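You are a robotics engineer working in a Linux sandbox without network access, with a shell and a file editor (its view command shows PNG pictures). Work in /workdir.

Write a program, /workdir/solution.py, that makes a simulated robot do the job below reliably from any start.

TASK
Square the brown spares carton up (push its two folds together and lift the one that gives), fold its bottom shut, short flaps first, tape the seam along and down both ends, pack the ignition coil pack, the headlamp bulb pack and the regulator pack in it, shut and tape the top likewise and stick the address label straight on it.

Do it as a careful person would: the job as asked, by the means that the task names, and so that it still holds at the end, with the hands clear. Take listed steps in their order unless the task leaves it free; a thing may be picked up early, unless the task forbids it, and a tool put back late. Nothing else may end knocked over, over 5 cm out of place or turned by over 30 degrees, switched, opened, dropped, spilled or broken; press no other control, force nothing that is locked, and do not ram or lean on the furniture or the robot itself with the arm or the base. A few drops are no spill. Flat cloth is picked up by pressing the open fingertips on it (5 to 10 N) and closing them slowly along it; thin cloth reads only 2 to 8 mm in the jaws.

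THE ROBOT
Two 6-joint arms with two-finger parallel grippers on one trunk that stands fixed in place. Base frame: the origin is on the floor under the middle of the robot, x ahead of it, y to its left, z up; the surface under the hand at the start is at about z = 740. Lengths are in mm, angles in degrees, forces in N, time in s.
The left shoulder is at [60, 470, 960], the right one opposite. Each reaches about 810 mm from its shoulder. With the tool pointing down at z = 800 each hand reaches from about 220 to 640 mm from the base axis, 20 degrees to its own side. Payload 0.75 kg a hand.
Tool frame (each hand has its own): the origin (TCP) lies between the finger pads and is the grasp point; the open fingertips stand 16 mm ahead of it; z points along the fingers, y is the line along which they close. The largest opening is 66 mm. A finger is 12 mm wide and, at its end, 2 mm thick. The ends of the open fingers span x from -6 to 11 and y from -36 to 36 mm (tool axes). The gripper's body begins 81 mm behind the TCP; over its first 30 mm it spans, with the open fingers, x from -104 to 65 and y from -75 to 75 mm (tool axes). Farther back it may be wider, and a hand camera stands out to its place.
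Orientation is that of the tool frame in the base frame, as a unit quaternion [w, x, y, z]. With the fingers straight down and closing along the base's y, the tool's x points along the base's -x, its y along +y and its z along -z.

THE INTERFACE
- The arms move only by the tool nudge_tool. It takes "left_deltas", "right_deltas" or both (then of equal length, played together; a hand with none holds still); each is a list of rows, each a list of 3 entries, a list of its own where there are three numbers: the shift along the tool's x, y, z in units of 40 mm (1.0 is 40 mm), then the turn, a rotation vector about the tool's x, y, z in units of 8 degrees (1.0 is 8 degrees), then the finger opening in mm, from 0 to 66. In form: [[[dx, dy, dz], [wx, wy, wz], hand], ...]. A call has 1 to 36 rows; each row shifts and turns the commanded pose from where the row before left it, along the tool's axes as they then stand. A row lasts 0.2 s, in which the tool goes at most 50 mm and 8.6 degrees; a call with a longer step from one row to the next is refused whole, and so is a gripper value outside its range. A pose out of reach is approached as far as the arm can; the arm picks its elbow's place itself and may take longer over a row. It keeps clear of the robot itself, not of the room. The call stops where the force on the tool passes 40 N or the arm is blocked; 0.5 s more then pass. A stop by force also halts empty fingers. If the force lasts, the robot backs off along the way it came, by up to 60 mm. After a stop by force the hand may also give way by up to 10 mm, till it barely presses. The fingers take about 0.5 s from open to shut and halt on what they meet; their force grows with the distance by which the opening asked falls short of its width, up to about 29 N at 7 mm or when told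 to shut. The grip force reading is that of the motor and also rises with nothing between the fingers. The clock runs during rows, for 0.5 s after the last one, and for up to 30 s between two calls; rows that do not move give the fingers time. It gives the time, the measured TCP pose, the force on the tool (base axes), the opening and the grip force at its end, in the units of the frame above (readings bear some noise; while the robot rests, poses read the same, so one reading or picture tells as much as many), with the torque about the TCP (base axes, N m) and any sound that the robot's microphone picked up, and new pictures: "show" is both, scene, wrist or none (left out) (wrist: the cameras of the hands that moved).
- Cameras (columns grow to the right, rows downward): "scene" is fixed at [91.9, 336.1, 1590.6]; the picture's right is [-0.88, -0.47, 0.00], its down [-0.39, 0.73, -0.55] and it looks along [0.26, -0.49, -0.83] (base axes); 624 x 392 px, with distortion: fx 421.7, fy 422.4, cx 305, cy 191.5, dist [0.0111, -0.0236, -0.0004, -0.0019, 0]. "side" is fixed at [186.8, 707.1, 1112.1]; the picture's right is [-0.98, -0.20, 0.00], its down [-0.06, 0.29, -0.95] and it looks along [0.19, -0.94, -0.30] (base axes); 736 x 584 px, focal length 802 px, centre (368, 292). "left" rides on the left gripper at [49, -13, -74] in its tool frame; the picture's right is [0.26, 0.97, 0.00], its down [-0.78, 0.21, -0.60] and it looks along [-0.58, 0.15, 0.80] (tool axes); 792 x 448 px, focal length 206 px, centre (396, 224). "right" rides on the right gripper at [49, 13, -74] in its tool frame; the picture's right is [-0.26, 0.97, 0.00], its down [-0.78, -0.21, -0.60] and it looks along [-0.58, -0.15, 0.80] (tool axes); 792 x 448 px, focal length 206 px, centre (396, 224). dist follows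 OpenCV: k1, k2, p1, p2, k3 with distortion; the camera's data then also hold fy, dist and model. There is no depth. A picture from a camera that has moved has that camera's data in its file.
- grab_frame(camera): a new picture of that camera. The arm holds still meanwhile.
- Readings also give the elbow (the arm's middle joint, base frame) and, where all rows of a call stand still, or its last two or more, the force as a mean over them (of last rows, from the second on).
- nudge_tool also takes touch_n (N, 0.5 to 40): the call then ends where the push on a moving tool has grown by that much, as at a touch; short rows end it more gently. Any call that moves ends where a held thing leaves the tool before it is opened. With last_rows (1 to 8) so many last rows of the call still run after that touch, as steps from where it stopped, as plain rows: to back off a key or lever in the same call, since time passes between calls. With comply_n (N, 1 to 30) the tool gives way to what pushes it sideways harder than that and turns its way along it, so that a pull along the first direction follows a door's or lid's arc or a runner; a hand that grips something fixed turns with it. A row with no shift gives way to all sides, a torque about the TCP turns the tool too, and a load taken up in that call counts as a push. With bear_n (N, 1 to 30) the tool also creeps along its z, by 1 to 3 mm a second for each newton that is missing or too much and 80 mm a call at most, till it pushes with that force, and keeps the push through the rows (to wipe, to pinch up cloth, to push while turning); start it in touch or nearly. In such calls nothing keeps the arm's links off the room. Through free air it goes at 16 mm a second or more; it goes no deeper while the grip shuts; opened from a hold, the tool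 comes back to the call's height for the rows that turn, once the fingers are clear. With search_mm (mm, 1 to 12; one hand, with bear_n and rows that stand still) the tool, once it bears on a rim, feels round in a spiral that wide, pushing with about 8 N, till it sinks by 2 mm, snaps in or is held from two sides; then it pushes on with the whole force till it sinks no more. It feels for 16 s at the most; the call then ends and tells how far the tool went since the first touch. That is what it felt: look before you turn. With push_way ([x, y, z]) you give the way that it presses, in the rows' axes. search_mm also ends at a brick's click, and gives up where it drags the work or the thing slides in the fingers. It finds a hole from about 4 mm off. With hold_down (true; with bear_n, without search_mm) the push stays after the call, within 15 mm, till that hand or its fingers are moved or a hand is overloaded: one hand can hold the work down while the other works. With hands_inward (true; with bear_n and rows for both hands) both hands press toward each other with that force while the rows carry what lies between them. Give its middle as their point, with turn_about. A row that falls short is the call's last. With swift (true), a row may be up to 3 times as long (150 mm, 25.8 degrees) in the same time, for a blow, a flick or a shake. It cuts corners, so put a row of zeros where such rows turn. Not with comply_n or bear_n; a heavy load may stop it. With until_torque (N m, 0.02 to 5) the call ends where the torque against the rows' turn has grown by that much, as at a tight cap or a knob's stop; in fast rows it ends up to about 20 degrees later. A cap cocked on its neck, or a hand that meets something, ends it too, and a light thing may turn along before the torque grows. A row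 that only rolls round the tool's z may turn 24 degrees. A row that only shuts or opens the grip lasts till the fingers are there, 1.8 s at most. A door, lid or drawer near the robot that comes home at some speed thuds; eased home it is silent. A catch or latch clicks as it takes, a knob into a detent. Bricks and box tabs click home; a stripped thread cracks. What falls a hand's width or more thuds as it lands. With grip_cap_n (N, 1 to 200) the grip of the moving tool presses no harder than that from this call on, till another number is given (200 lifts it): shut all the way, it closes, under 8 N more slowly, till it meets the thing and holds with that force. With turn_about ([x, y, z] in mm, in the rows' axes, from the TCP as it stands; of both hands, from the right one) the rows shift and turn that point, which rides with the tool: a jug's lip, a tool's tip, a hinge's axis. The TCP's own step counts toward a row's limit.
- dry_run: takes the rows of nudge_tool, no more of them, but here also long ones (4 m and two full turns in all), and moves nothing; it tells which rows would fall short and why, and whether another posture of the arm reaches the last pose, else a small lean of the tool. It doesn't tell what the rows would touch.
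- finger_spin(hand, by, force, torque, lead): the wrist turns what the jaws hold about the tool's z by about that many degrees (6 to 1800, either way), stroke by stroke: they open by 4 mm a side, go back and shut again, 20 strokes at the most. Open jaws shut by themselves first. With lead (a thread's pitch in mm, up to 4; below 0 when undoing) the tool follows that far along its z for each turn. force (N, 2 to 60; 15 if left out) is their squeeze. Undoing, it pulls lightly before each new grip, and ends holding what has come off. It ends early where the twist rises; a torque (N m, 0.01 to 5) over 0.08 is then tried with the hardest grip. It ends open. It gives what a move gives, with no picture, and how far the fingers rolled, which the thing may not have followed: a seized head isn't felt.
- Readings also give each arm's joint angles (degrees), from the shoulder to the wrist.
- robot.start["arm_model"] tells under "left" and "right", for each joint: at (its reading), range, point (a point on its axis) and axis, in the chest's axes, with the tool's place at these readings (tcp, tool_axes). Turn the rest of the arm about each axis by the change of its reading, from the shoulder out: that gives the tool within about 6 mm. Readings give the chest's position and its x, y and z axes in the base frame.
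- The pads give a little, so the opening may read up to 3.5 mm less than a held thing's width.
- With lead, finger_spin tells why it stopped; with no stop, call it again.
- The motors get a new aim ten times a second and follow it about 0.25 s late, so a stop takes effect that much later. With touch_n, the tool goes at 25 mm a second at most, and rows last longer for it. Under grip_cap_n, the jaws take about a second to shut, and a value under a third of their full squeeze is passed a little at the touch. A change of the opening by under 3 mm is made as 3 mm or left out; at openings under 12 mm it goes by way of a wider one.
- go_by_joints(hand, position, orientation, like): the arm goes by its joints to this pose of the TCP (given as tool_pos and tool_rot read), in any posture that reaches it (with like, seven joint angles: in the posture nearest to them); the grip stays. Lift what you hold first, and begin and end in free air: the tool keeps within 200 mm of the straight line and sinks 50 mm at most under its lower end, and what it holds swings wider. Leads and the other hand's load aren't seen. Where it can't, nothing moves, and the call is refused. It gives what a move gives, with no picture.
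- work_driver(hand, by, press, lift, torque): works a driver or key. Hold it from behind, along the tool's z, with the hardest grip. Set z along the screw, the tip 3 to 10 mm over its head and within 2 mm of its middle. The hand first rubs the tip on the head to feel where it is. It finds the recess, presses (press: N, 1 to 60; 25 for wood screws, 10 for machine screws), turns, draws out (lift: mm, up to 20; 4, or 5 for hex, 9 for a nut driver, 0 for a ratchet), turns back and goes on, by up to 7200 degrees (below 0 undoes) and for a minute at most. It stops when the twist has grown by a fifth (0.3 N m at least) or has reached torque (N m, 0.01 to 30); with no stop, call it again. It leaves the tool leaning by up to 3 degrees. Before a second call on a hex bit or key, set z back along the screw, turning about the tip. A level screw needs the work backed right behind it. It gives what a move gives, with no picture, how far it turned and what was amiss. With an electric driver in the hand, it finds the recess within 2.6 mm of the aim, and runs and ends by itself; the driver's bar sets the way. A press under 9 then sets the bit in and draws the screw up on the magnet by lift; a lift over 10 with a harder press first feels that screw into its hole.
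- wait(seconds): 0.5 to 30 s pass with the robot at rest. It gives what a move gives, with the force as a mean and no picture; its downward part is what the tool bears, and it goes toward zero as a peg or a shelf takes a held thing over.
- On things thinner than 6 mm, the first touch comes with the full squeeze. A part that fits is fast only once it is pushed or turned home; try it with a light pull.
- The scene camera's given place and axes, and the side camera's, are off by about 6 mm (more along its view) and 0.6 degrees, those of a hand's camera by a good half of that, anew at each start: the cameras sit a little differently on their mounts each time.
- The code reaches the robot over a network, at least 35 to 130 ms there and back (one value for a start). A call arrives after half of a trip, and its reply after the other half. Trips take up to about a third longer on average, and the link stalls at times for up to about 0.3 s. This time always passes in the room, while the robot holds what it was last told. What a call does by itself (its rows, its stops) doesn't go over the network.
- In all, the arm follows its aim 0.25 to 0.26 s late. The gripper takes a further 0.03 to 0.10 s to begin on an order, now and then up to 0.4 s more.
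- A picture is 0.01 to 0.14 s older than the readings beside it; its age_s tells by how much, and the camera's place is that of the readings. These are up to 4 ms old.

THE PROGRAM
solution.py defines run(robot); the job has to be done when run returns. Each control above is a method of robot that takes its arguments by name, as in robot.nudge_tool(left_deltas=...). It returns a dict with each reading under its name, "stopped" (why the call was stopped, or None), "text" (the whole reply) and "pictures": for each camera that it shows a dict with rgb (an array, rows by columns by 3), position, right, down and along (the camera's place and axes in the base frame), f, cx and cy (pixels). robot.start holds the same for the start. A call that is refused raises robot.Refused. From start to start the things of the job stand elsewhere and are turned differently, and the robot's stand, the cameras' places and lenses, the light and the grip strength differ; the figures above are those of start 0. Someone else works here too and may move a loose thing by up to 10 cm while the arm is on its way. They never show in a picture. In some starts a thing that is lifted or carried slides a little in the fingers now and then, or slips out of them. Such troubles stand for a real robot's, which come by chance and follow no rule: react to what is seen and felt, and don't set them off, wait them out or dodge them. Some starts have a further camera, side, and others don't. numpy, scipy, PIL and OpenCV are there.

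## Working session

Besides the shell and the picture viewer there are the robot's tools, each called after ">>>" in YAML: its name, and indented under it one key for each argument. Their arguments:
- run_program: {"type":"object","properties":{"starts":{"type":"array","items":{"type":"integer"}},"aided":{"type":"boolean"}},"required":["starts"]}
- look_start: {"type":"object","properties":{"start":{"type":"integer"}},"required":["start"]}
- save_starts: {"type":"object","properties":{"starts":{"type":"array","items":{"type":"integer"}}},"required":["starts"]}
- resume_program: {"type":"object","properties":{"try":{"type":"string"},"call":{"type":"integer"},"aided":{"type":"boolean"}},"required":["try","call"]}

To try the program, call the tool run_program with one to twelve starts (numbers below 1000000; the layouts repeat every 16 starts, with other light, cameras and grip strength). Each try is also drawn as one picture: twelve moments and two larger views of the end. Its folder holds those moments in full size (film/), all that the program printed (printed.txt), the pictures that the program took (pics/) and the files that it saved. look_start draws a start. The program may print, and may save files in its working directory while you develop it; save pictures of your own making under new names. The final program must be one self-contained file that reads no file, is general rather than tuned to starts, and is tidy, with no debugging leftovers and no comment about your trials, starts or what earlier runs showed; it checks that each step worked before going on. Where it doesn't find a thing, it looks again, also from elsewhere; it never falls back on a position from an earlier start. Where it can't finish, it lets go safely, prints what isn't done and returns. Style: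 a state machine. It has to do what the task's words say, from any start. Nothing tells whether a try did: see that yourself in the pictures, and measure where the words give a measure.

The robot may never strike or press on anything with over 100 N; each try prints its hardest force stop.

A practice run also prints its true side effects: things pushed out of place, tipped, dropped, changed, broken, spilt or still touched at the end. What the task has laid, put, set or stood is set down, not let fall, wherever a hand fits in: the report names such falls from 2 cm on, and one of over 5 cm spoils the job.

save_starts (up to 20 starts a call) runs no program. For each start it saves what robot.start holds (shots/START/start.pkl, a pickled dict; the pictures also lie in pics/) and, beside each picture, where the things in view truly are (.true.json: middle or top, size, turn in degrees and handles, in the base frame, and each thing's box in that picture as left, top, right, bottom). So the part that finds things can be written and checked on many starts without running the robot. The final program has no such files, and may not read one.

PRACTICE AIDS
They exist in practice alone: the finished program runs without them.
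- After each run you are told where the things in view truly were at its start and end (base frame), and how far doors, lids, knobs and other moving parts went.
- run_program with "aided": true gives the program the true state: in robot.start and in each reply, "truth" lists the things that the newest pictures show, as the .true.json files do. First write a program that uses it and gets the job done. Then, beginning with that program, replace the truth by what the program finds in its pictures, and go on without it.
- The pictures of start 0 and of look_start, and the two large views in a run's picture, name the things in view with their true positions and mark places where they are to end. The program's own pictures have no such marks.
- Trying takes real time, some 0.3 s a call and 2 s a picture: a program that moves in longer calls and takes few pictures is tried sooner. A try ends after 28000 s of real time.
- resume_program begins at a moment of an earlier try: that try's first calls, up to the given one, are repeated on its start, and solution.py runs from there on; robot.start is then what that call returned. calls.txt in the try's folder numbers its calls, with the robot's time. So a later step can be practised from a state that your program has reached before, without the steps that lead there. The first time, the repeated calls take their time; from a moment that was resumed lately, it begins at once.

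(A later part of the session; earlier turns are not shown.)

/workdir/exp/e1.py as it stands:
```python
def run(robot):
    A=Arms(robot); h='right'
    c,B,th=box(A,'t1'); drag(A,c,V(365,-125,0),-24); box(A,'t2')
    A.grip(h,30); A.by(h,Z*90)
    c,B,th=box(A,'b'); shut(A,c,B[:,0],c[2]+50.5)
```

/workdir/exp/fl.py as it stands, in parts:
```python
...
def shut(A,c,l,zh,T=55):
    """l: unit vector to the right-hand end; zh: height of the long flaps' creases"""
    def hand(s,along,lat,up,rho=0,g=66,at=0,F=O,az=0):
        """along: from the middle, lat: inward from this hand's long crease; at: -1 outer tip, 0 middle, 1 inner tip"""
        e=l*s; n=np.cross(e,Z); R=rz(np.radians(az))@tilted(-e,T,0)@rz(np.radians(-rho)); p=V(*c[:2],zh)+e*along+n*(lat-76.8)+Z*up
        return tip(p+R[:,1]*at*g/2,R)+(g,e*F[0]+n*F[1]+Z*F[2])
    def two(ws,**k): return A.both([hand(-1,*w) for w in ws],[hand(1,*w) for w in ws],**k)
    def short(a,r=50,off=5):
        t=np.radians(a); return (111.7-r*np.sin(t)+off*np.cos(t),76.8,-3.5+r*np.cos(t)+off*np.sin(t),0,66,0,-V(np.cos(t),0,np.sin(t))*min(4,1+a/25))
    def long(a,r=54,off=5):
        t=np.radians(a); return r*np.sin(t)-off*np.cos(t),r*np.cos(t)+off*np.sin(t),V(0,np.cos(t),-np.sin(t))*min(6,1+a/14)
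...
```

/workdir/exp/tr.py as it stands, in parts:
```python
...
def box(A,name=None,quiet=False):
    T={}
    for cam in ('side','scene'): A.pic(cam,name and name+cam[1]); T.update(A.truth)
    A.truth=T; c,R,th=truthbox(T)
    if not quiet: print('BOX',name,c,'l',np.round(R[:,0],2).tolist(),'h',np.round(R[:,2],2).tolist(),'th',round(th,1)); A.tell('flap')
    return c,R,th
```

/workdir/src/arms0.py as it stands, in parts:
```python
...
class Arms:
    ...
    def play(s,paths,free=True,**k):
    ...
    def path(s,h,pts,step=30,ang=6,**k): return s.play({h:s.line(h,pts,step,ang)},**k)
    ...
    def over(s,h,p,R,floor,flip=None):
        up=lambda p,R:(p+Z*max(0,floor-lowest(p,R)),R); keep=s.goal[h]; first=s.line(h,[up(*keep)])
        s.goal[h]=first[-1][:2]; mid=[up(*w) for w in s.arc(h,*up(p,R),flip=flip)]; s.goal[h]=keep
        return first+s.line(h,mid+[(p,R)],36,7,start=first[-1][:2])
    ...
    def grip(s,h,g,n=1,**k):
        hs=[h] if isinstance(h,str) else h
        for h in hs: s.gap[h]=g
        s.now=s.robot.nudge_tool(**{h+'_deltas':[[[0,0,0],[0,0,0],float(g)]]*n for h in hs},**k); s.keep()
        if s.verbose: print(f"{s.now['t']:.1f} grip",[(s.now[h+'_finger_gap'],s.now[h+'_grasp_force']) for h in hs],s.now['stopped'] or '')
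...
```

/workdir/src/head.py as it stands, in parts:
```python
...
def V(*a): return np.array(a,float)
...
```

```bash
cd /workdir; cat src/head.py src/devlog.py src/kin.py src/arms0.py
```

```text
import numpy as np, cv2, time, os, pickle
from scipy.spatial.transform import Rotation as Rot
from scipy.optimize import least_squares
np.set_printoptions(precision=1, suppress=True, linewidth=160)
X,Y,Z=np.eye(3)
def q2R(q): return Rot.from_quat([q[1],q[2],q[3],q[0]]).as_matrix()
def R2q(R):
    q=Rot.from_matrix(R).as_quat(); return [q[3],q[0],q[1],q[2]]
def unit(v): v=np.asarray(v,float); return v/np.linalg.norm(v)
def V(*a): return np.array(a,float)
def frame(z,x):
    z=unit(z); x=np.asarray(x,float); x=unit(x-z*(x@z)); return np.column_stack([x,np.cross(z,x),z])
def rv(v): return Rot.from_rotvec(np.radians(v)).as_matrix()
def logR(R): return Rot.from_matrix(R).as_rotvec(degrees=True)
CAMP={'left':np.array([49,-13,-74.]),'right':np.array([49,13,-74.])}
CAMA={'left':np.array([[0.26,0.97,0],[-0.78,0.21,-0.6],[-0.58,0.15,0.8]]).T,'right':np.array([[-0.26,0.97,0],[-0.78,-0.21,-0.6],[-0.58,-0.15,0.8]]).T}
def look(h,campos,target,imgdown,up=25):
    z=unit(np.array(target,float)-campos); d=np.array(imgdown,float); d=unit(d-z*(d@z)); x=np.cross(d,z)
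    a=np.radians(up); z2=z*np.cos(a)+d*np.sin(a); d2=np.cross(z2,x)
    U,_,W=np.linalg.svd(CAMA[h]); R=np.column_stack([x,d2,z2])@(U@W).T
    return np.array(campos,float)-R@CAMP[h],R
_LOG=open('log.txt','w') if os.path.basename(os.getcwd())!='workdir' else None
_print=print
def print(*a): _print(*a,file=_LOG,flush=True)
SIDE={'left':1,'right':-1}
def rx(a): c,s=np.cos(a),np.sin(a); return np.array([[1,0,0],[0,c,-s],[0,s,c]])
def ry(a): c,s=np.cos(a),np.sin(a); return np.array([[c,0,s],[0,1,0],[-s,0,c]])
def rz(a): c,s=np.cos(a),np.sin(a); return np.array([[c,-s,0],[s,c,0],[0,0,1]])
L1,L2,L3,A0=305.94,300.0,199.8,np.arctan2(60,300)
LO=np.array([-175,-104,2,-175,-105,-175.]);HI=np.array([175,70,178,175,126,175.])
def fk(h,q,full=False):
    s=-SIDE[h]; q=np.radians(q)
    S=np.array([60,470*SIDE[h],960.])
    R1=rz(s*q[0]); E=S+R1@ry(q[1]+A0)@[0,0,L1]
    R3=R1@ry(q[1]+q[2]); W=E+R3@[0,0,L2]
    R=R3@rz(s*q[3])@ry(q[4])@rz(s*q[5])
    p=W+R[:,2]*L3
    return (p,R,E,W) if full else (p,R)
def ik(h,p,R,flip=False):
    s=-SIDE[h]; S=np.array([60,470*SIDE[h],960.])
    W=np.asarray(p,float)-R[:,2]*L3-S
    az=np.arctan2(W[1],W[0]); r=np.hypot(W[0],W[1]); d=np.hypot(r,W[2])
    c=(d*d-L1*L1-L2*L2)/(2*L1*L2)
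    if abs(c)>1: return None
    b=np.arccos(c); up=np.arctan2(r,W[2])-np.arctan2(L2*np.sin(b),L1+L2*c)
    q2=up-A0; q3=b+A0
    M=(rz(az)@ry(q2+q3)).T@R
    q5=np.arccos(np.clip(M[2,2],-1,1)); q4=np.arctan2(M[1,2],M[0,2]); q6=np.arctan2(M[2,1],-M[2,0])
    if flip: q5,q4,q6=-q5,q4-np.pi*np.sign(q4),q6-np.pi*np.sign(q6)
    return np.degrees([s*az,q2,q3,s*q4,q5,s*q6])
def margin(q): return -99 if q is None else float(min((q-LO).min(),(HI-q).min()))
def ikn(h,p,R,near):
    a,b=ik(h,p,R),ik(h,p,R,True)
    if a is None: return None
    return min((a,b),key=lambda q:np.abs(q-near).sum())
STIFF=V(105,265,220,45,45,12)
def jac(h,q):
    p,R=fk(h,q); cols=[]
    for d in np.eye(6)*.01:
        a,B=fk(h,q+d); cols.append(np.r_[(a-p)/1000/np.radians(.01),logR(B@R.T)/.01])
    return np.array(cols).T
def I(v): return ' '.join(str(int(round(x))) for x in v)
PLAY=V(.33,.55,.5,.3,.2,.35); SAG=V(0,.15,.15,0,0,0)
HULL=np.array([[0,36,16],[0,-36,16],[20,75,-81],[20,-75,-81],[-20,75,-81],[-20,-75,-81],[65,13,-74],[65,-13,-74],[-104,30,-90],[-104,-30,-90],[-115,0,-130],[0,0,-200]])
def lowest(p,R): return p[2]+(HULL@R[2]).min()
class Arms:
    def __init__(s,robot):
        s.robot=robot; s.now=robot.start; s.verbose=True; s.truth={}
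        s.cmd={h:s.pose(h) for h in SIDE}; s.goal=dict(s.cmd); s.way={h:np.zeros(6) for h in SIDE}; s.trust={h:1. for h in SIDE}; s.push={h:np.zeros(6) for h in SIDE}
        s.gap={h:66 if s.now[h+'_finger_gap']>60 else (0 if s.now[h+'_grasp_force']>3 or s.now[h+'_finger_gap']<3 else s.now[h+'_finger_gap']) for h in SIDE}
        s.mem={}; s.states={}
        if s.now['t']>0:
            import glob
            best=(9,None,None)
            for f in sorted(glob.glob('/workdir/runs/*/states.pkl'))[::-1]:
                try: d=pickle.load(open(f,'rb'))
                except Exception: continue
                for k in d:
                    e=abs(k[0]-s.now['t'])+np.abs(np.array(k[1:])-(s.now['left_tool_pos']+s.now['right_tool_pos'])).max()
                    if e<best[0]: best=(e,f,d[k])
            print('resumed',best[:2]); s.__dict__.update(pickle.loads(best[2]))
    def keep(s):
        s.states[(s.now['t'],*s.now['left_tool_pos'],*s.now['right_tool_pos'])]=pickle.dumps({k:getattr(s,k) for k in('cmd','goal','way','trust','push','gap','mem')}); pickle.dump(s.states,open('states.pkl','wb'))
    def pose(s,h): return np.array(s.now[h+'_tool_pos']),q2R(s.now[h+'_tool_rot'])
    def joints(s,h): return np.delete(s.now[h+'_joint angles'],2)
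    def force(s,h): return np.array(s.now[h+'_force'])
    def err(s,h): return s.pose(h)[0]-s.goal[h][0]
    def aims(s,h,path):
        q=ikn(h,*s.pose(h),s.joints(h)); way=s.way[h]; out=[]
        for j,w in enumerate(path):
            n=ikn(h,w[0],w[1],q)
            if margin(n)<1: print('!! reach',h,j,len(path),w[0],n); raise RuntimeError('reach')
            way=np.clip(way+(n-q)/.15,-1,1); q=n
            f=w[3] if len(w)>3 else s.push[h]; bend=np.degrees(jac(h,q).T@f/STIFF) if f.any() else 0
            out.append(fk(h,q+PLAY*way-SAG+bend)+(w[2] if len(w)>2 else None,way,f))
        return out
    def play(s,paths,free=True,**k):
        n=max(len(v) for v in paths.values())
        paths={h:v+[v[-1]]*(n-len(v)) for h,v in paths.items()}
        aims={h:s.aims(h,v) for h,v in paths.items()}
        for i in range(0,n,36):
            a={}
            for h,v in aims.items():
                p,R=s.cmd[h]; rows=[]
                for w in v[i:i+36]:
                    if w[2] is not None: s.gap[h]=w[2]
                    d=R.T@(w[0]-p); r=logR(R.T@w[1]); d*=min(1,49/(np.linalg.norm(d)+1e-9)); r*=min(1,8.5/(np.linalg.norm(r)+1e-9))
                    rows.append([(d/40).tolist(),(r/8).tolist(),float(s.gap[h])]); p,R=p+R@d,R@rv(r)
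                a[h+'_deltas']=rows; s.cmd[h]=(p,R); s.way[h]=w[3]; s.push[h]=w[4]; s.goal[h]=paths[h][min(i+35,n-1)][:2]
            s.now=s.robot.nudge_tool(**a,**k)
            if s.now['stopped']: break
        for h in paths:
            p,R=s.pose(h); e=p-s.goal[h][0]; r=logR(R@s.goal[h][1].T)
            if s.verbose: print(f"{s.now['t']:.1f}",h[0],I(p),'err',I(e),'est',I(s.felt(h)),'g',s.now[h+'_finger_gap'],(s.now['stopped'] or '')[:110])
            if s.now['stopped']:
                s.cmd[h]=s.goal[h]=(p,R); s.trust[h]=1.; s.way[h]=np.zeros(6); s.push[h]=np.zeros(6)
            elif 'bear_n' in k:
                w=unit(s.goal[h][1]@k.get('push_way',Z)); s.cmd[h]=(s.cmd[h][0]+w*(e@w+k['bear_n']/2.5),s.cmd[h][1]); s.goal[h]=(s.goal[h][0]+w*(e@w+k['bear_n']/2.5),s.goal[h][1]); s.trust[h]=1.
            elif free is True or (free and h in free):
                g=s.trust[h]; s.cmd[h]=(s.cmd[h][0]+g*e*min(1,12/(np.linalg.norm(e)+1e-9)),rv(g*r*min(1,3/(np.linalg.norm(r)+1e-9)))@s.cmd[h][1]); s.trust[h]=max(.35,g*.6)
        if s.verbose:
            for l in s.now['text'].split('\n'):
                if 'sound' in l or 'heard' in l or 'short' in l: print('   >>',l[:200])
        s.keep()
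        if 'out of reach' in s.now['text']: raise RuntimeError('short')
        return not s.now['stopped']
    def bear(s,h,way,n,rows=8,**k):
        return s.play({h:[s.goal[h]]*rows},bear_n=n,push_way=(s.goal[h][1].T@unit(way)).tolist(),**k)
    def line(s,h,pts,step=30,ang=6,start=None):
        p0,R0=start or s.goal[h]; f0=s.push[h]; out=[]
        for w in pts:
            p1,R1,g,f1=(tuple(w)+(None,)*3)[:4]
            p1=p0 if p1 is None else np.array(p1,float); R1=R0 if R1 is None else R1; f1=f0 if f1 is None else np.r_[f1,np.zeros(6-len(f1))]
            r=logR(R0.T@R1); n=max(1,int(np.ceil(max(np.linalg.norm(p1-p0)/step,np.linalg.norm(r)/ang,np.linalg.norm(f1-f0)/1.5))))
            out+=[(p0+(p1-p0)*i/n,R0@rv(r*i/n),g,f0+(f1-f0)*i/n) for i in range(1,n+1)]; p0,R0,f0=p1,R1,f1
        return out
    def felt(s,h):
        q=s.joints(h); q=ikn(h,*s.pose(h),q); d=ikn(h,*s.cmd[h],q)+SAG-PLAY*s.way[h]-q
        return np.linalg.lstsq(jac(h,q)[:3].T/STIFF[:,None],np.radians(d),rcond=None)[0]
    def move(s,h,p,R=None,g=None,step=30,ang=6,**k):
        return s.play({h:s.line(h,[(p,R) if g is None else (p,R,g)],step,ang)},**k)
    def path(s,h,pts,step=30,ang=6,**k): return s.play({h:s.line(h,pts,step,ang)},**k)
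    def both(s,l,r,step=30,ang=6,**k): return s.play({'left':s.line('left',l,step,ang),'right':s.line('right',r,step,ang)},**k)
    def arc(s,h,p,R,step=35,ang=6.5,flip=None):
        q0=ikn(h,*s.goal[h],s.joints(h)); q1=ikn(h,p,R,q0) if flip is None else ik(h,p,R,flip); assert q1 is not None,(p,R)
        n=max(2,int(np.abs(q1-q0).max()/9))
        while True:
            w=[fk(h,q0+(q1-q0)*i/n) for i in range(n+1)]
            if max(np.linalg.norm(a[0]-b[0]) for a,b in zip(w,w[1:]))<step and max(np.linalg.norm(logR(a[1].T@b[1])) for a,b in zip(w,w[1:]))<ang: return w[1:]
            n+=1+n//8
    def over(s,h,p,R,floor,flip=None):
        up=lambda p,R:(p+Z*max(0,floor-lowest(p,R)),R); keep=s.goal[h]; first=s.line(h,[up(*keep)])
        s.goal[h]=first[-1][:2]; mid=[up(*w) for w in s.arc(h,*up(p,R),flip=flip)]; s.goal[h]=keep
        return first+s.line(h,mid+[(p,R)],36,7,start=first[-1][:2])
    def branch(s,h,path):
        best=[]
        for flip in (False,True):
            q=ik(h,*path[0][:2],flip); m=margin(q)
            for w in path[1:]:
                if q is None: break
                n=ikn(h,*w[:2],q); m=min(m,margin(n) if n is None or np.abs(n-q).max()<60 else -50); q=n
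            best.append(m)
        if s.verbose: print('branch',h,np.round(best))
        return bool(best[1]>best[0])
    def swing(s,h,p,R,**k): return s.play({h:s.arc(h,p,R,**k)})
    def go(s,h,p,R,flip=False):
        q=ik(h,p,R,flip); s.now=s.robot.go_by_joints(hand=h,position=list(map(float,p)),orientation=list(map(float,R2q(R))),like=np.insert(q,2,0).tolist()); s.cmd[h]=s.pose(h); s.goal[h]=(np.array(p,float),R); s.trust[h]=1.; s.way[h]=np.zeros(6); s.keep()
        if s.verbose: print(f"{s.now['t']:.1f} go",h[0],s.pose(h)[0]-p,s.joints(h),q,s.now['stopped'])
    def reach(s,h,p,R,flip):
        if (s.joints(h)[4]<0)==flip: s.swing(h,p,R,flip=flip)
        else: s.go(h,p,R,flip)
    def grip(s,h,g,n=1,**k):
        hs=[h] if isinstance(h,str) else h
        for h in hs: s.gap[h]=g
        s.now=s.robot.nudge_tool(**{h+'_deltas':[[[0,0,0],[0,0,0],float(g)]]*n for h in hs},**k); s.keep()
        if s.verbose: print(f"{s.now['t']:.1f} grip",[(s.now[h+'_finger_gap'],s.now[h+'_grasp_force']) for h in hs],s.now['stopped'] or '')
    def by(s,h,d,**k): return s.move(h,s.goal[h][0]+d,**k)
    def pic(s,cam,name=None):
        r=s.robot.grab_frame(camera=cam); c=r['pictures'][cam]
        if name: cv2.imwrite(name+'.png',c['rgb'][:,:,::-1]); pickle.dump(dict(c,truth=r.get('truth'),now={a:b for a,b in s.now.items() if a not in('pictures','truth')}),open(name+'.pkl','wb'))
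        s.truth={t['name'].replace('brown spares ',''):t for t in r.get('truth',[])}
        return c
    def tell(s,*keys):
        o=[]
        for n,t in s.truth.items():
            if any(k in n for k in keys if k!='carton' or n=='carton') and 'inside' not in n:
                n=n.replace('carton ','').replace('bottom','B').replace('top','T').replace(' flap','')
                o.append(f"{n}:{t['now']:.0f}" if 'now' in t else f"{n}:{t.get('centre',t.get('top'))} yaw {t.get('yaw')} tilt {t.get('tilt')} {t.get('foot_top_z')}")
        print('   TRUTH','; '.join(sorted(o)))
    def see(s,name,*keys): s.pic('scene',name); s.tell(*(keys or ('wall','carton','flap')))
```

```bash
cd /workdir; cat exp/sq.py exp/tr.py exp/up.py exp/fl.py exp/gun.py exp/e1.py; cat b.sh last.sh crop.py dev.py
```

```text
O=np.zeros(3)
def tilted(d,th,roll):
    t=np.radians(th); z=unit(d)*np.sin(t)-Z*np.cos(t); return frame(z,unit(d)*np.cos(t)+Z*np.sin(t))@rz(np.radians(roll))
def tip(p,R): return np.array(p,float)-R[:,2]*16,R
def tipof(P): return P[0]+P[1][:,2]*16
def opened(A): return A.truth['carton left wall']['now'] if 'carton left wall' in A.truth else 180-A.truth['carton back wall']['now']
def outer(p,d,tilt,roll,g=66,F=None):
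    R=tilted(d,tilt,roll); return (p-R@V(0,g/2*np.sign(R[:,1]@-d),16),R,g,F)
def square(A,over=95):
    A.pic('scene'); t=A.truth['carton']; c=V(*t['centre'][:2],740); u=rz(np.radians(t['yaw']))@X
    Lf=c-u*110; Rf=c+u*260; A.verbose=False
    L=lambda p,F=None,g=0,tilt=25:outer(p,u,tilt,90,g,F); R=lambda p,F=None,g=66,tilt=17:outer(p,-u,tilt,-90,g,F)
    A.play({'left':[w+(0,) for w in A.arc('left',*L(Lf-u*12+Z*60)[:2],flip=False)],'right':A.arc('right',*R(Rf+u*15+Z*60)[:2],flip=False)})
    A.both([L(Lf-u*12+Z*14)],[R(Rf+u*15+Z*14)],step=15)
    A.both([L(Lf-u*12+Z*2,-Z*5)],[R(Rf+u*15+Z*2,-Z*5)],step=3,free=False)
    tab=[A.err(h)[2]+2 for h in SIDE]; Lf=Lf+Z*(tab[0]+1); Rf=Rf+Z*(tab[1]+9.5)
    A.both([L(Lf-u*12,O),L(Lf)],[R(Rf+u*15,O),R(Rf)],step=3,free=False)
    A.both([L(Lf,u*6)],[R(Rf,-u*6)],free=False)
    A.by('right',Z*25,step=3,free=False)
    for n in (14,17,20,23,26):
        A.both([(None,None,None,u*n)],[(None,None,None,-u*n)],free=False); A.pic('scene'); print(n,opened(A))
        if opened(A)>4: break
    A.verbose=True
    def fold(th): t=np.radians(th); return Rf-Z*5+150*(u*(np.cos(t)-1)+Z*np.sin(t))
    def sh(th): return np.clip((th-25)/55,0,1)
    for a,b,f in ((11,20,12),(20,30,9),(30,45,8),(45,60,7),(60,80,6),(80,over,6)):
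        T=np.linspace(a,b,10)[1:]
        def F(t): d=fold(t)-Lf; return unit(d)*f
        A.both([L(Lf+u*100*sh(t),F(t)*[1,1,0]-Z,0,25+18*sh(t)) for t in T],[R(fold(t)+u*100*sh(t),-F(t)) for t in T],free=False); A.see(f's{b}','wall','carton'); A.pic('side',f'd{b}')
    A.both([(None,None,None,O)],[(A.goal['right'][0]+u*30,None,None,O)],step=5,free=False); A.see('s5','wall','carton')
    A.by('right',u*30+Z*60,step=10); A.see('s6','wall','carton'); A.pic('side','d6')
def parts(th):
    c,s=np.cos(th),np.sin(th); d=V(c,s,0); n=V(s,-c,0)
    W={'front':-75*d-1.75*Y,'back':75*d+1.75*Y,'left':-110*X-1.75*n,'right':110*X+1.75*n}; P={}
    for k,w in W.items():
        P['carton' if k=='front' else f'carton {k} wall']=w; h=50.5 if k in('front','back') else 47
        P[f'carton {k} top flap']=w+Z*h; P[f'carton {k} bottom flap']=w-Z*h
    return P
def truthbox(T):
    """centre, axes (length: to right wall, width: to back wall, height: to top), wall angle"""
    th=[t['now'] if 'back' not in n else 180-t['now'] for n,t in T.items() if n.endswith('wall')]; th=np.radians(th[0] if th else 90)
    P=parts(th); a=[];b=[]
    for n,t in T.items():
        if n in P: a.append(P[n]); b.append(t['pivot'] if 'flap' in n else t['centre'])
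    a=np.array(a);b=np.array(b,float); best=None
    for sg in (1,-1):
        aa=a*[1,1,sg]; R,e=Rot.align_vectors(b-b.mean(0),aa-aa.mean(0))[:2]
        if best is None or e<best[0]-1e-6: best=(e,R.as_matrix()*[1,1,sg],b.mean(0)-R.apply(aa.mean(0)))
    return best[2],best[1],np.degrees(th)
def box(A,name=None,quiet=False):
    T={}
    for cam in ('side','scene'): A.pic(cam,name and name+cam[1]); T.update(A.truth)
    A.truth=T; c,R,th=truthbox(T)
    if not quiet: print('BOX',name,c,'l',np.round(R[:,0],2).tolist(),'h',np.round(R[:,2],2).tolist(),'th',round(th,1)); A.tell('flap')
    return c,R,th
def slerp(A,B,k): return A@rv(logR(A.T@B)*k)
def standpath(c,B,x,tilt=15,deep=-52,n=20):
    l,w,h=B.T; p=w*155.3+h*(deep-126); e=c+h*126-w*78.5; out=[]
    for k in np.linspace(0,1,n):
        T=rv(np.cross(Z,h)*90*k); t=np.radians(tilt*np.interp(k,(.7,1),(1,0)))
        out.append(tip(e+h*(x-78.5-e[0])*min(1,k*2.2)+Z*4*np.sin(np.pi*k)+T@p,T@frame(h*np.cos(t)-w*np.sin(t),l)))
    return out
def stand(A,c,B,x):
    h='right'; P=standpath(c,B,x); p,R=P[0]
    A.grip(h,50); A.swing(h,p-R[:,2]*120+Z*110,R,flip=False); A.path(h,[(p-R[:,2]*110,),(p-B[:,2]*100+Z*6,)])
    A.move(h,p,step=15); A.grip(h,0,grip_cap_n=20)
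    A.play({h:P},free=False); A.move(h,A.pose(h)[0]+Z*2,free=False)
def drag(A,c,goal,yaw,h='right'):
    p,R=A.goal[h]; out=[]
    for k in np.linspace(0,1,12)[1:]:
        T=rz(np.radians(yaw*k)); out.append(tip(c+(goal-c)*[k,k,0]+T@(tipof((p,R))-c),T@slerp(R,frame(-Z,R[:,0]),k)))
    A.path(h,out,free=False)
def spin(A,c,B,goal,yaw):
    h='right'; l,w,_=B.T; p,R=tip(c+w*76.8+Z*70,frame(-Z,l))
    A.swing(h,p+Z*85,R,flip=False); A.grip(h,40); A.move(h,p,step=15); A.grip(h,0,grip_cap_n=20)
    drag(A,c,goal,yaw); A.grip(h,30); A.by(h,Z*85)

def shut(A,c,l,zh,T=55):
    """l: unit vector to the right-hand end; zh: height of the long flaps' creases"""
    def hand(s,along,lat,up,rho=0,g=66,at=0,F=O,az=0):
        """along: from the middle, lat: inward from this hand's long crease; at: -1 outer tip, 0 middle, 1 inner tip"""
        e=l*s; n=np.cross(e,Z); R=rz(np.radians(az))@tilted(-e,T,0)@rz(np.radians(-rho)); p=V(*c[:2],zh)+e*along+n*(lat-76.8)+Z*up
        return tip(p+R[:,1]*at*g/2,R)+(g,e*F[0]+n*F[1]+Z*F[2])
    def two(ws,**k): return A.both([hand(-1,*w) for w in ws],[hand(1,*w) for w in ws],**k)
    def short(a,r=50,off=5):
        t=np.radians(a); return (111.7-r*np.sin(t)+off*np.cos(t),76.8,-3.5+r*np.cos(t)+off*np.sin(t),0,66,0,-V(np.cos(t),0,np.sin(t))*min(4,1+a/25))
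    def long(a,r=54,off=5):
        t=np.radians(a); return r*np.sin(t)-off*np.cos(t),r*np.cos(t)+off*np.sin(t),V(0,np.cos(t),-np.sin(t))*min(6,1+a/14)
    A.grip(('left','right'),66)
    A.play({h:A.over(h,*hand(s,170,76.8,110)[:2],zh+100,flip=False) for h,s in(('left',-1),('right',1))})
    two([(140,76.8,48)])
    two([short(a) for a in np.linspace(0,95,14)],free=False); box(A,'f1')
    for h,s in(('left',-1),('right',1)):
        A.path(h,[hand(s,*short(70)),hand(s,*short(45)[:3]),hand(s,120,76.8,75),hand(s,160,76.8,100),hand(s,160,42,90,20,66,1),hand(s,95,42,55,20,66,1),hand(s,80,58,48,20,66,1)],step=15,free=False)
        A.path(h,[hand(s,72,58,20,20,66,1,-Z*2),hand(s,64,58,-2,20,66,1,-Z*4)],step=6,free=False)
    h='right'
    A.path(h,[hand(1,64,58+(r-20)/12,-2,r,66,1,V(0,(r-20)/20,-4)) for r in np.linspace(20,70,11)],free=False); box(A,'f2')
    A.path(h,[hand(1,34,39,44,r,g,-1,V(0,2.5,-2)) for r,g in zip(np.linspace(70,-30,16),np.interp(np.linspace(0,1,16),(0,.3),(66,40)))],free=False)
    A.path(h,[hand(1,34+(a-40)*.3,*long(a)[:2],np.interp(a,(40,70),(-30,0)),np.interp(a,(40,60),(40,0)),-1,long(a)[2]) for a in np.linspace(40,90,11)]+[hand(1,49,*long(90)[:2],0,0,0,-Z*10)],free=False); box(A,'f3')
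    h='left'
    A.path(h,[hand(-1,80,48,25,20,66,1),hand(-1,160,42,90,20,66,1)],step=15,free=False)
    A.path(h,[hand(-1,160,-35,90,0,0),hand(-1,40,-35,54,0,0)])
    A.path(h,[hand(-1,40,*long(a,54,9)[:2],0,0,0,long(a)[2]) for a in np.linspace(0,90,16)],free=False); box(A,'f4')
PHI=np.radians(55)
TG=frame(V(np.sin(PHI),0,-np.cos(PHI)),V(-1,0,0))   # tool axes in gun frame
def gunpose(roller,travel,lean):
    t=unit(travel); l=np.radians(lean)
    a=-(Z*np.cos(l)+t*np.sin(l)); b=-t*np.cos(l)+Z*np.sin(l); G=np.column_stack([a,b,np.cross(a,b)])
    return np.array(roller,float)+G@V(-221,38,-6),G@TG
def pickgun(A,hp,yaw):
    h='right'; G=rz(np.radians(yaw)); P=V(hp[0],hp[1],763)+G[:,0]*10; R=G@TG
    A.go(h,P+[0,0,110],R,True); A.move(h,P+[0,0,40],g=50); A.move(h,P,step=8)
    A.move(h,A.cmd[h][0]+P-A.pose(h)[0])
    A.grip(h,0,5); A.by(h,[0,0,150],step=10)
def run(robot):
    A=Arms(robot); h='right'
    c,B,th=box(A,'t1'); drag(A,c,V(365,-125,0),-24); box(A,'t2')
    A.grip(h,30); A.by(h,Z*90)
    c,B,th=box(A,'b'); shut(A,c,B[:,0],c[2]+50.5)
#!/bin/bash
cd /workdir; cat src/head.py src/devlog.py src/kin.py src/arms0.py "$@" > solution.py; python3 -m py_compile solution.py
#!/bin/bash
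d=$(ls -d /workdir/runs/* | tail -1); echo $d; cut -c1-200 $d/log.txt | tail -n +${1:-1}; tail -5 $d/printed.txt
import sys,cv2,numpy as np,glob
# crop.py ncol scale x0 y0 x1 y1 files(in the last run)... -> v/m.png ; name:r rotates 180
d=sorted(glob.glob('/workdir/runs/*'))[-1]
nc,s=int(sys.argv[1]),float(sys.argv[2]); x0,y0,x1,y1=map(int,sys.argv[3:7]); ims=[]
for n in sys.argv[7:]:
    f=n.split(':')[0]; i=cv2.imread(f if f.endswith('png') else d+'/'+f+'.png')
    if i is None: continue
    i=i[y0:y1,x0:x1]
    if n.endswith(':r'): i=i[::-1,::-1]
    i=cv2.resize(i,None,fx=s,fy=s,interpolation=cv2.INTER_AREA if s<1 else cv2.INTER_CUBIC); cv2.putText(i,f[-22:],(3,14),0,0.5,(0,255,255),1); ims.append(i)
h=max(i.shape[0] for i in ims); w=max(i.shape[1] for i in ims)
M=np.zeros(((len(ims)+nc-1)//nc*h,nc*w,3),np.uint8)
for k,i in enumerate(ims): M[k//nc*h:k//nc*h+i.shape[0],k%nc*w:k%nc*w+i.shape[1]]=i
cv2.imwrite('/workdir/v/m.png',M)
exec(open('/workdir/src/head.py').read()+open('/workdir/src/kin.py').read())
import json,pickle,glob
def loadpic(f):
    c=json.load(open(f[:-4]+'.json')); c={k:(np.array(v) if isinstance(v,list) else v) for k,v in c.items()}
    c['rgb']=cv2.imread(f)[:,:,::-1].copy(); return c
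def proj0(c,P):
    R=np.column_stack([c['right'],c['down'],c['along']]); Q=(P-c['position'])@R
    return Q[...,:2]/Q[...,2:]*c['f']+[c['cx'],c['cy']]
def rect(c,o,u,v,w,h,s=3,grid=20):
    a,b=np.meshgrid(np.arange(w*s)/s,np.arange(h*s)/s)
    uv=proj0(c,np.array(o)+a[...,None]*np.array(u)+b[...,None]*np.array(v)).astype(np.float32)
    im=cv2.remap(c['rgb'][:,:,::-1].copy(),uv[...,0]-.5,uv[...,1]-.5,cv2.INTER_CUBIC)
    if grid:
        for x in range(0,w,grid):
            for y in range(0,h,grid): cv2.circle(im,(int(x*s),int(y*s)),1,(0,255,0),-1)
    return im
```

View /workdir/start0/pics/000_scene.png

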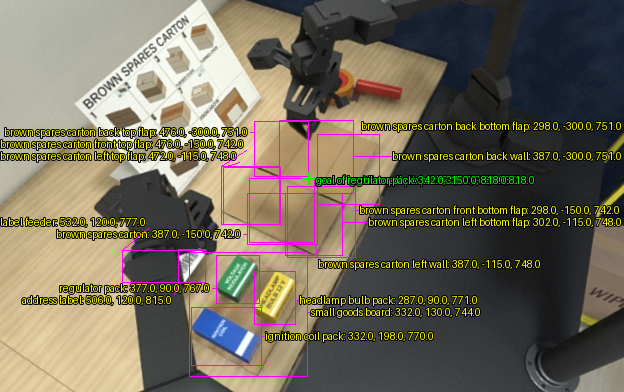

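```bash
cd /workdir; ./last.sh 1 | tail -60; cat runs/035_start0/calls.txt | cut -c1-100 | tail -50; ls runs/035_start0
```

```text
/workdir/runs/035_start0
resumed (np.float64(0.20000000000003126), '/workdir/runs/032_start0/states.pkl')
BOX t1 [ 434.  -304.8  873.2] l [0.07, -1.0, -0.0] h [-0.1, -0.01, -0.99] th 80.8
   TRUTH back B:5; back T:4; front B:0; front T:1; left B:0; left T:0; right B:-0
69.8 r 448 -134 940 err 2 -4 0 est -1 1 0 g 2.8 
BOX t2 [ 364.  -154.   866.4] l [-0.34, -0.94, 0.0] h [0.0, -0.0, -1.0] th 101.0
   TRUTH back B:3; back T:-0; front B:0; front T:1; left B:0; left T:0; right B:-0
70.9 grip [(29.8, 0.0)] 
72.0 r 444 -129 1025 err -2 1 -6 est 0 -1 4 g 29.8 
BOX b [ 365.1 -152.5  866.2] l [-0.3, -0.95, -0.0] h [0.0, 0.0, -1.0] th 93.9
   TRUTH back B:1; back T:-0; front B:0; left B:0; left T:0; right B:-0
73.3 grip [(65.8, 0.1), (65.8, 0.0)] 
80.3 l 420 20 1032 err 0 -2 -4 est -1 3 1 g 65.8 
80.3 r 308 -328 1035 err -2 -1 0 est 2 3 -3 g 65.8 
81.5 l 412 -9 969 err 0 -2 -5 est -1 2 2 g 65.8 
81.5 r 317 -298 973 err -1 0 -1 est 1 1 -3 g 65.8 
84.8 l 385 -81 918 err -2 1 -6 est 0 2 -1 g 65.8 
84.8 r 342 -222 927 err 0 1 4 est 2 2 -7 g 65.8 
BOX f1 [ 367.1 -143.2  866.3] l [-0.29, -0.96, -0.0] h [-0.0, 0.0, -1.0] th 89.2
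   TRUTH back B:1; front B:0; front T:1; left B:95; left T:0; right B:106; right T:-0
90.6 l 341 -55 983 err -3 0 0 est 1 0 1 g 66.0 
93.0 l 336 -70 929 err -3 0 -4 est 0 2 -2 g 66.0 
98.5 r 389 -255 983 err 3 -5 0 est 1 4 -2 g 66.0 
100.9 r 399 -242 942 err 8 -7 8 est 1 9 -14 g 65.6 
103.7 r 380 -223 955 err 8 -6 6 est 0 9 -10 g 65.6 
BOX f2 [ 362.5 -141.1  866.3] l [-0.31, -0.95, 0.0] h [-0.0, -0.0, -1.0] th 90.8
   TRUTH back B:48; front B:3; front T:0; left B:97; left T:0; right B:101; right T:-0
110.8 r 375 -198 982 err 3 0 4 est -1 3 -1 g 40.6 
114.1 r 368 -214 936 err 0 5 5 est -5 -8 -8 g 0.0 
BOX f3 [ 373.5 -149.3  866.2] l [-0.27, -0.96, -0.0] h [-0.0, 0.0, -1.0] th 88.8
   TRUTH back B:90; front B:1; front T:-3; left B:99; left T:0; right B:90; right T:-0
116.8 l 351 26 1020 err -2 0 -5 est 1 1 2 g 65.8 
119.2 l 273 -67 977 err -2 1 -3 est -1 3 3 g 0.0 
123.2 l 356 -101 962 err -3 -6 27 est 2 -3 -14 g 0.0 
BOX f4 [ 391.7 -163.4  865.5] l [-0.4, -0.92, 0.0] h [-0.01, 0.0, -1.0] th 89.0
   TRUTH back B:90; back T:12; front B:40; front T:-7; left B:90; right B:90; right T:-0
30 34.2 s nudge_tool
31 34.9 s nudge_tool
32 38.9 s nudge_tool
33 43.6 s nudge_tool
34 43.6 s grab_frame
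35 48.3 s nudge_tool
36 48.3 s grab_frame
37 48.4 s grab_frame
38 48.5 s grab_frame
39 48.6 s grab_frame
40 49.5 s nudge_tool
41 55.3 s nudge_tool
42 56.8 s nudge_tool
43 58.8 s nudge_tool
44 61.5 s nudge_tool
45 66.0 s nudge_tool
46 66.8 s nudge_tool
47 66.8 s grab_frame
48 66.9 s grab_frame
49 66.9 s grab_frame
50 67.0 s grab_frame
51 69.8 s nudge_tool
52 69.8 s grab_frame
53 69.9 s grab_frame
54 70.9 s nudge_tool
55 72.0 s nudge_tool
56 72.1 s grab_frame
57 72.2 s grab_frame
58 73.3 s nudge_tool
59 80.3 s nudge_tool
60 81.5 s nudge_tool
61 84.8 s nudge_tool
62 84.9 s grab_frame
63 85.0 s grab_frame
64 90.6 s nudge_tool
65 93.0 s nudge_tool
66 98.5 s nudge_tool
67 100.9 s nudge_tool
68 103.7 s nudge_tool
69 103.7 s grab_frame
70 103.8 s grab_frame
71 110.8 s nudge_tool
72 114.1 s nudge_tool
73 114.2 s grab_frame
74 114.3 s grab_frame
75 116.8 s nudge_tool
76 119.2 s nudge_tool
77 123.2 s nudge_tool
78 123.2 s grab_frame
79 123.3 s grab_frame
bc.pkl
bc.png
bi.pkl
bi.png
calls.txt
f1c.pkl
f1c.png
f1i.pkl
f1i.png
f2c.pkl
f2c.png
f2i.pkl
f2i.png
f3c.pkl
f3c.png
f3i.pkl
f3i.png
f4c.pkl
f4c.png
f4i.pkl
f4i.png
film
film.png
log.txt
pics
printed.txt
solution.py
states.pkl
t1c.pkl
t1c.png
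t1i.pkl
t1i.png
t2c.pkl
t2c.png
t2i.pkl
t2i.png
```

```bash
cd /workdir; python3 crop.py 2 1.0 0 0 736 584 f3i f4i; cp v/m.png v/a.png; python3 crop.py 3 1.8 190 30 440 270 f2c f3c f4c
```

```text
(no output)
```

View /workdir/v/a.png

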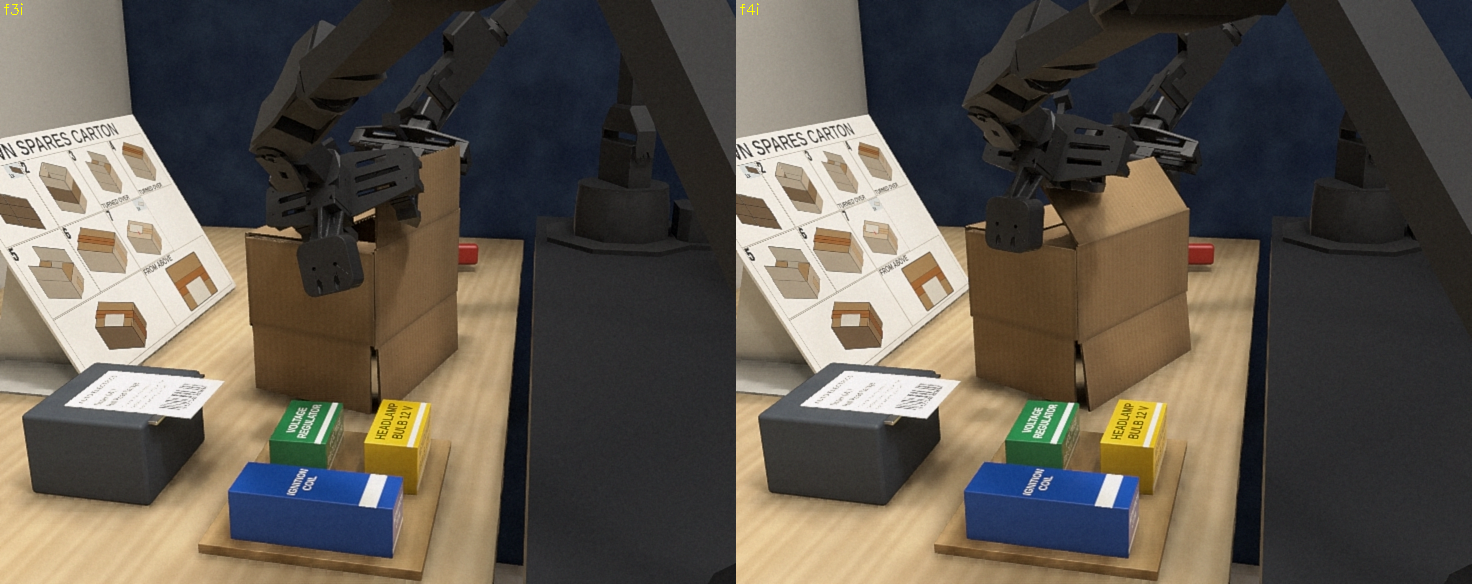

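View /workdir/v/m.png

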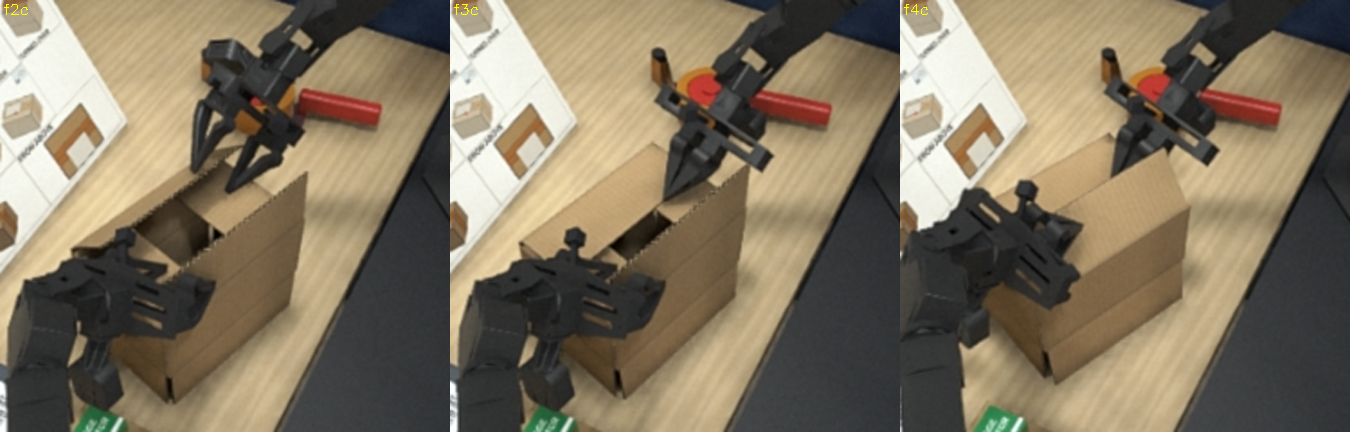

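```bash
cd /workdir; python3 - <<'E'
s=open('exp/fl.py').read()
a=s.index("    A.grip(('left','right'),66)")
s=s[:a]+'''    if first<=0:
        A.grip(('left','right'),66)
        A.play({h:A.over(h,*hand(s,170,76.8,110)[:2],zh+100,flip=False) for h,s in(('left',-1),('right',1))})
        two([(140,76.8,48)])
        two([short(a) for a in np.linspace(0,95,14)],free=False); box(A,'f1')
        for h,s in(('left',-1),('right',1)):
            A.path(h,[hand(s,*short(70)),hand(s,*short(45)[:3]),hand(s,120,76.8,75),hand(s,160,76.8,100),hand(s,160,42,90,20,66,1),hand(s,95,42,55,20,66,1),hand(s,80,58,48,20,66,1)],step=15,free=False)
            A.path(h,[hand(s,72,58,20,20,66,1,-Z*2),hand(s,64,58,-2,20,66,1,-Z*4)],step=6,free=False)
        h='right'
        A.path(h,[hand(1,64,58+(r-20)/12,-2,r,66,1,V(0,(r-20)/20,-4)) for r in np.linspace(20,70,11)],free=False); box(A,'f2')
    h='right'
    A.path(h,[hand(1,34,39,44,r,g,-1,V(0,2.5,-2)) for r,g in zip(np.linspace(70,-30,16),np.interp(np.linspace(0,1,16),(0,.3),(66,40)))],free=False)
    A.path(h,[hand(1,34+(a-40)*.8,*long(a)[:2],np.interp(a,(40,70),(-30,0)),np.interp(a,(40,60),(40,0)),-1,long(a)[2]) for a in np.linspace(40,90,11)]+[hand(1,78,*long(90)[:2],0,0,0,-Z*6)],free=False); box(A,'f3')
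    h='left'
    A.path(h,[hand(-1,80,48,25,20,66,1),hand(-1,160,42,90,20,66,1)],step=15,free=False)
    A.path(h,[hand(-1,140,-10,100,0,66,1,O,25),hand(-1,-10,-35,95,0,66,1,O,54),hand(-1,-25,-25,56,0,66,1,O,54)])
    A.path(h,[hand(-1,-25,*long(a,56,7)[:2],0,66,1,long(a)[2]*.7,54) for a in np.linspace(0,90,16)],free=False); box(A,'f4')
    A.path(h,[hand(-1,-25,96,7,0,66,1,-Z*4,54),hand(-1,-25,96,4,0,66,1,-Z*10,54)],step=6,free=False); box(A,'f5')
    A.path('right',[hand(1,78,54,30,0,0),hand(1,140,54,100,0,0)],free=False); box(A,'f6')
'''
s=s.replace("def shut(A,c,l,zh,T=55):","def shut(A,c,l,zh,T=55,first=0):")
open('exp/fl.py','w').write(s)
open('exp/e1.py','w').write('''def run(robot):
    A=Arms(robot); h='right'
    c,B,th=box(A,'b'); shut(A,c,B[:,0],c[2]+50.5,first=1)
''')
E
./b.sh exp/sq.py exp/tr.py exp/up.py exp/fl.py exp/gun.py exp/e1.py
```

```text
(no output)
```

>>> resume_program:
  try: "035_start0"
  call: 68
  aided: true

```text
start 0: the program crashed; ended at 117 s after 7 calls; force stops 0; side effects: pk carton right bottom is still touched; pk carton back bottom is still touched; picture: runs/036_start0/film.png
truly, at the start (base frame, mm): brown spares carton middle [387.0, -150.0, 742.0], turned -90.0 degrees; ignition coil pack middle [332.0, 198.0, 770.0], turned -90.0 degrees; brown spares carton inside top [342.0, -150.0, 818.0], turned -90.0 degrees; headlamp bulb pack middle [287.0, 90.0, 771.0], turned -90.0 degrees; regulator pack middle [377.0, 90.0, 767.0], turned -90.0 degrees; address label middle [506.0, 120.0, 815.0], turned -90.0 degrees; small goods board middle [332.0, 130.0, 744.0], turned -90.0 degrees; label feeder middle [532.0, 120.0, 777.0], turned -90.0 degrees; brown spares carton left bottom flap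 middle [302.0, -115.0, 748.0], turned to 0.0 degrees (shut 90.0, open 0.0); brown spares carton front bottom flap middle [298.0, -150.0, 742.0], turned to 0.0 degrees (shut 90.0, open 0.0); brown spares carton left wall middle [387.0, -115.0, 748.0], turned to 2.0 degrees (shut 90.0, open 0.0); brown spares carton left top flap middle [472.0, -115.0, 748.0], turned to 0.0 degrees (shut 90.0, open 0.0); brown spares carton back bottom flap middle [298.0, -300.0, 751.0], turned to 0.0 degrees (shut 90.0, open 0.0); brown spares carton back wall middle [387.0, -300.0, 751.0], turned to 178.0 degrees (shut 90.0, open 0.0); brown spares carton front top flap middle [476.0, -150.0, 742.0], turned to 0.0 degrees (shut 90.0, open 0.0); brown spares carton back top flap middle [476.0, -300.0, 751.0], turned to 0.0 degrees (shut 90.0, open 0.0)
truly, at the end (base frame, mm): brown spares carton middle [302.0, -127.0, 867.0], turned -109.0 degrees; ignition coil pack middle [332.0, 198.0, 770.0], turned -90.0 degrees; brown spares carton inside top [375.0, -152.0, 911.0], turned -109.0 degrees; headlamp bulb pack middle [287.0, 90.0, 771.0], turned -90.0 degrees; regulator pack middle [371.0, 86.0, 767.0], turned -87.0 degrees; address label middle [506.0, 120.0, 815.0], turned -90.0 degrees; brown spares carton right bottom flap middle [352.0, -225.0, 909.0], turned to 96.3 degrees (shut 90.0, open 0.0); brown spares carton right wall middle [338.0, -261.0, 866.0], turned to 87.4 degrees (shut 90.0, open 0.0); brown spares carton back bottom flap middle [409.0, -170.0, 917.0], turned to 89.7 degrees (shut 90.0, open 0.0); brown spares carton front bottom flap middle [303.0, -127.0, 955.0], turned to 0.7 degrees (shut 90.0, open 0.0); brown spares carton back wall middle [445.0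, -183.0, 866.0], turned to 92.6 degrees (shut 90.0, open 0.0); brown spares carton left bottom flap middle [396.0, -85.0, 913.0], turned to 89.7 degrees (shut 90.0, open 0.0); brown spares carton front top flap middle [301.0, -126.0, 778.0], turned to -1.7 degrees (shut 90.0, open 0.0); brown spares carton back top flap middle [441.0, -181.0, 778.0], turned to 6.3 degrees (shut 90.0, open 0.0); brown spares carton left wall middle [410.0, -49.0, 867.0], turned to 87.4 degrees (shut 90.0, open 0.0); brown spares carton left top flap middle [410.0, -49.0, 782.0], turned to 0.0 degrees (shut 90.0, open 0.0)
truly, parts that move: brown spares carton left bottom flap turns from 90 (shut) to 0 (open) degrees: 0 at the start, 0 to 98.7 on the way, 89.7 at the end; brown spares carton front bottom flap turns from 90 (shut) to 0 (open) degrees: 0 at the start, 0 to 2.6 on the way, 0.7 at the end; brown spares carton left wall turns from 90 (shut) to 0 (open) degrees: 2 at the start, 2 to 101 on the way, 87.4 at the end; brown spares carton left top flap turns from 90 (shut) to 0 (open) degrees: 0 at the start, 0 to 0 on the way, 0 at the end; brown spares carton back bottom flap turns from 90 (shut) to 0 (open) degrees: 0 at the start, 0 to 89.7 on the way, 89.7 at the end; brown spares carton back wall turns from 90 (shut) to 0 (open) degrees: 178 at the start, 79 to 178 on the way, 92.6 at the end; brown spares carton front top flap turns from 90 (shut) to 0 (open) degrees: 0 at the start, -1.7 to 1.8 on the way, -1.7 at the end; brown spares carton back top flap turns from 90 (shut) to 0 (open) degrees: 0 at the start, -0.1 to 6.3 on the way, 6.3 at the end
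Traceback (most recent call last):
  File "solution.py", line 311, in run
    c,B,th=box(A,'b'); shut(A,c,B[:,0],c[2]+50.5,first=1)
                       ~~~~^^^^^^^^^^^^^^^^^^^^^^^^^^^^^^
  File "solution.py", line 294, in shut
    A.path(h,[hand(-1,140,-10,100,0,66,1,O,25),hand(-1,-10,-35,95,0,66,1,O,54),hand(-1,-25,-25,56,0,66,1,O,54)])
    ~~~~~~^^^^^^^^^^^^^^^^^^^^^^^^^^^^^^^^^^^^^^^^^^^^^^^^^^^^^^^^^^^^^^^^^^^^^^^^^^^^^^^^^^^^^^^^^^^^^^^^^^^^^^
  File "solution.py", line 142, in path
    def path(s,h,pts,step=30,ang=6,**k): return s.play({h:s.line(h,pts,step,ang)},**k)
                                                ~~~~~~^^^^^^^^^^^^^^^^^^^^^^^^^^^^^^^^
  File "solution.py", line 100, in play
    aims={h:s.aims(h,v) for h,v in paths.items()}
            ~~~~~~^^^^^
  File "solution.py", line 92, in aims
    if margin(n)<1: print('!! reach',h,j,len(path),w[0],n); raise RuntimeError('reach')
                                                            ^^^^^^^^^^^^^^^^^^^^^^^^^^^
RuntimeError: reach
```

```bash
cd /workdir; ./last.sh 1; python3 crop.py 4 1.5 190 30 440 270 f3c f4c f5c f6c
```

```text
/workdir/runs/036_start0
resumed (np.float64(0.19999999999998863), '/workdir/runs/035_start0/states.pkl')
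BOX b [ 362.5 -141.1  866.3] l [-0.31, -0.95, 0.0] h [-0.0, -0.0, -1.0] th 90.8
   TRUTH back B:48; front B:3; front T:0; left B:97; left T:0; right B:101; right T:-0
110.8 r 373 -188 982 err 3 -1 3 est 0 6 -3 g 41.0 
113.8 r 351 -230 931 err -5 5 0 est -1 -6 1 g 0.0 
BOX f3 [ 373.8 -154.2  866.3] l [-0.32, -0.95, 0.0] h [-0.0, 0.0, -1.0] th 87.4
   TRUTH back B:90; back T:6; front B:1; front T:-2; left B:99; left T:0; right B:96; right T:-0
116.5 l 348 38 1021 err -3 0 -4 est 0 2 4 g 65.8 
!! reach left 6 12 [ 253.5  -48.8 1023.5] [ 70.    9.8 101.2 174.3 -14.1   6.5]
            ~~~~~~^^^^^
  File "solution.py", line 92, in aims
    if margin(n)<1: print('!! reach',h,j,len(path),w[0],n); raise RuntimeError('reach')
                                                            ^^^^^^^^^^^^^^^^^^^^^^^^^^^
RuntimeError: reach[ WARN:0@0.022] global loadsave.cpp:275 findDecoder imread_('/workdir/runs/036_start0/f4c.png'): can't open/read file: check file path/integrity
[ WARN:0@0.022] global loadsave.cpp:275 findDecoder imread_('/workdir/runs/036_start0/f5c.png'): can't open/read file: check file path/integrity
[ WARN:0@0.022] global loadsave.cpp:275 findDecoder imread_('/workdir/runs/036_start0/f6c.png'): can't open/read file: check file path/integrity
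```

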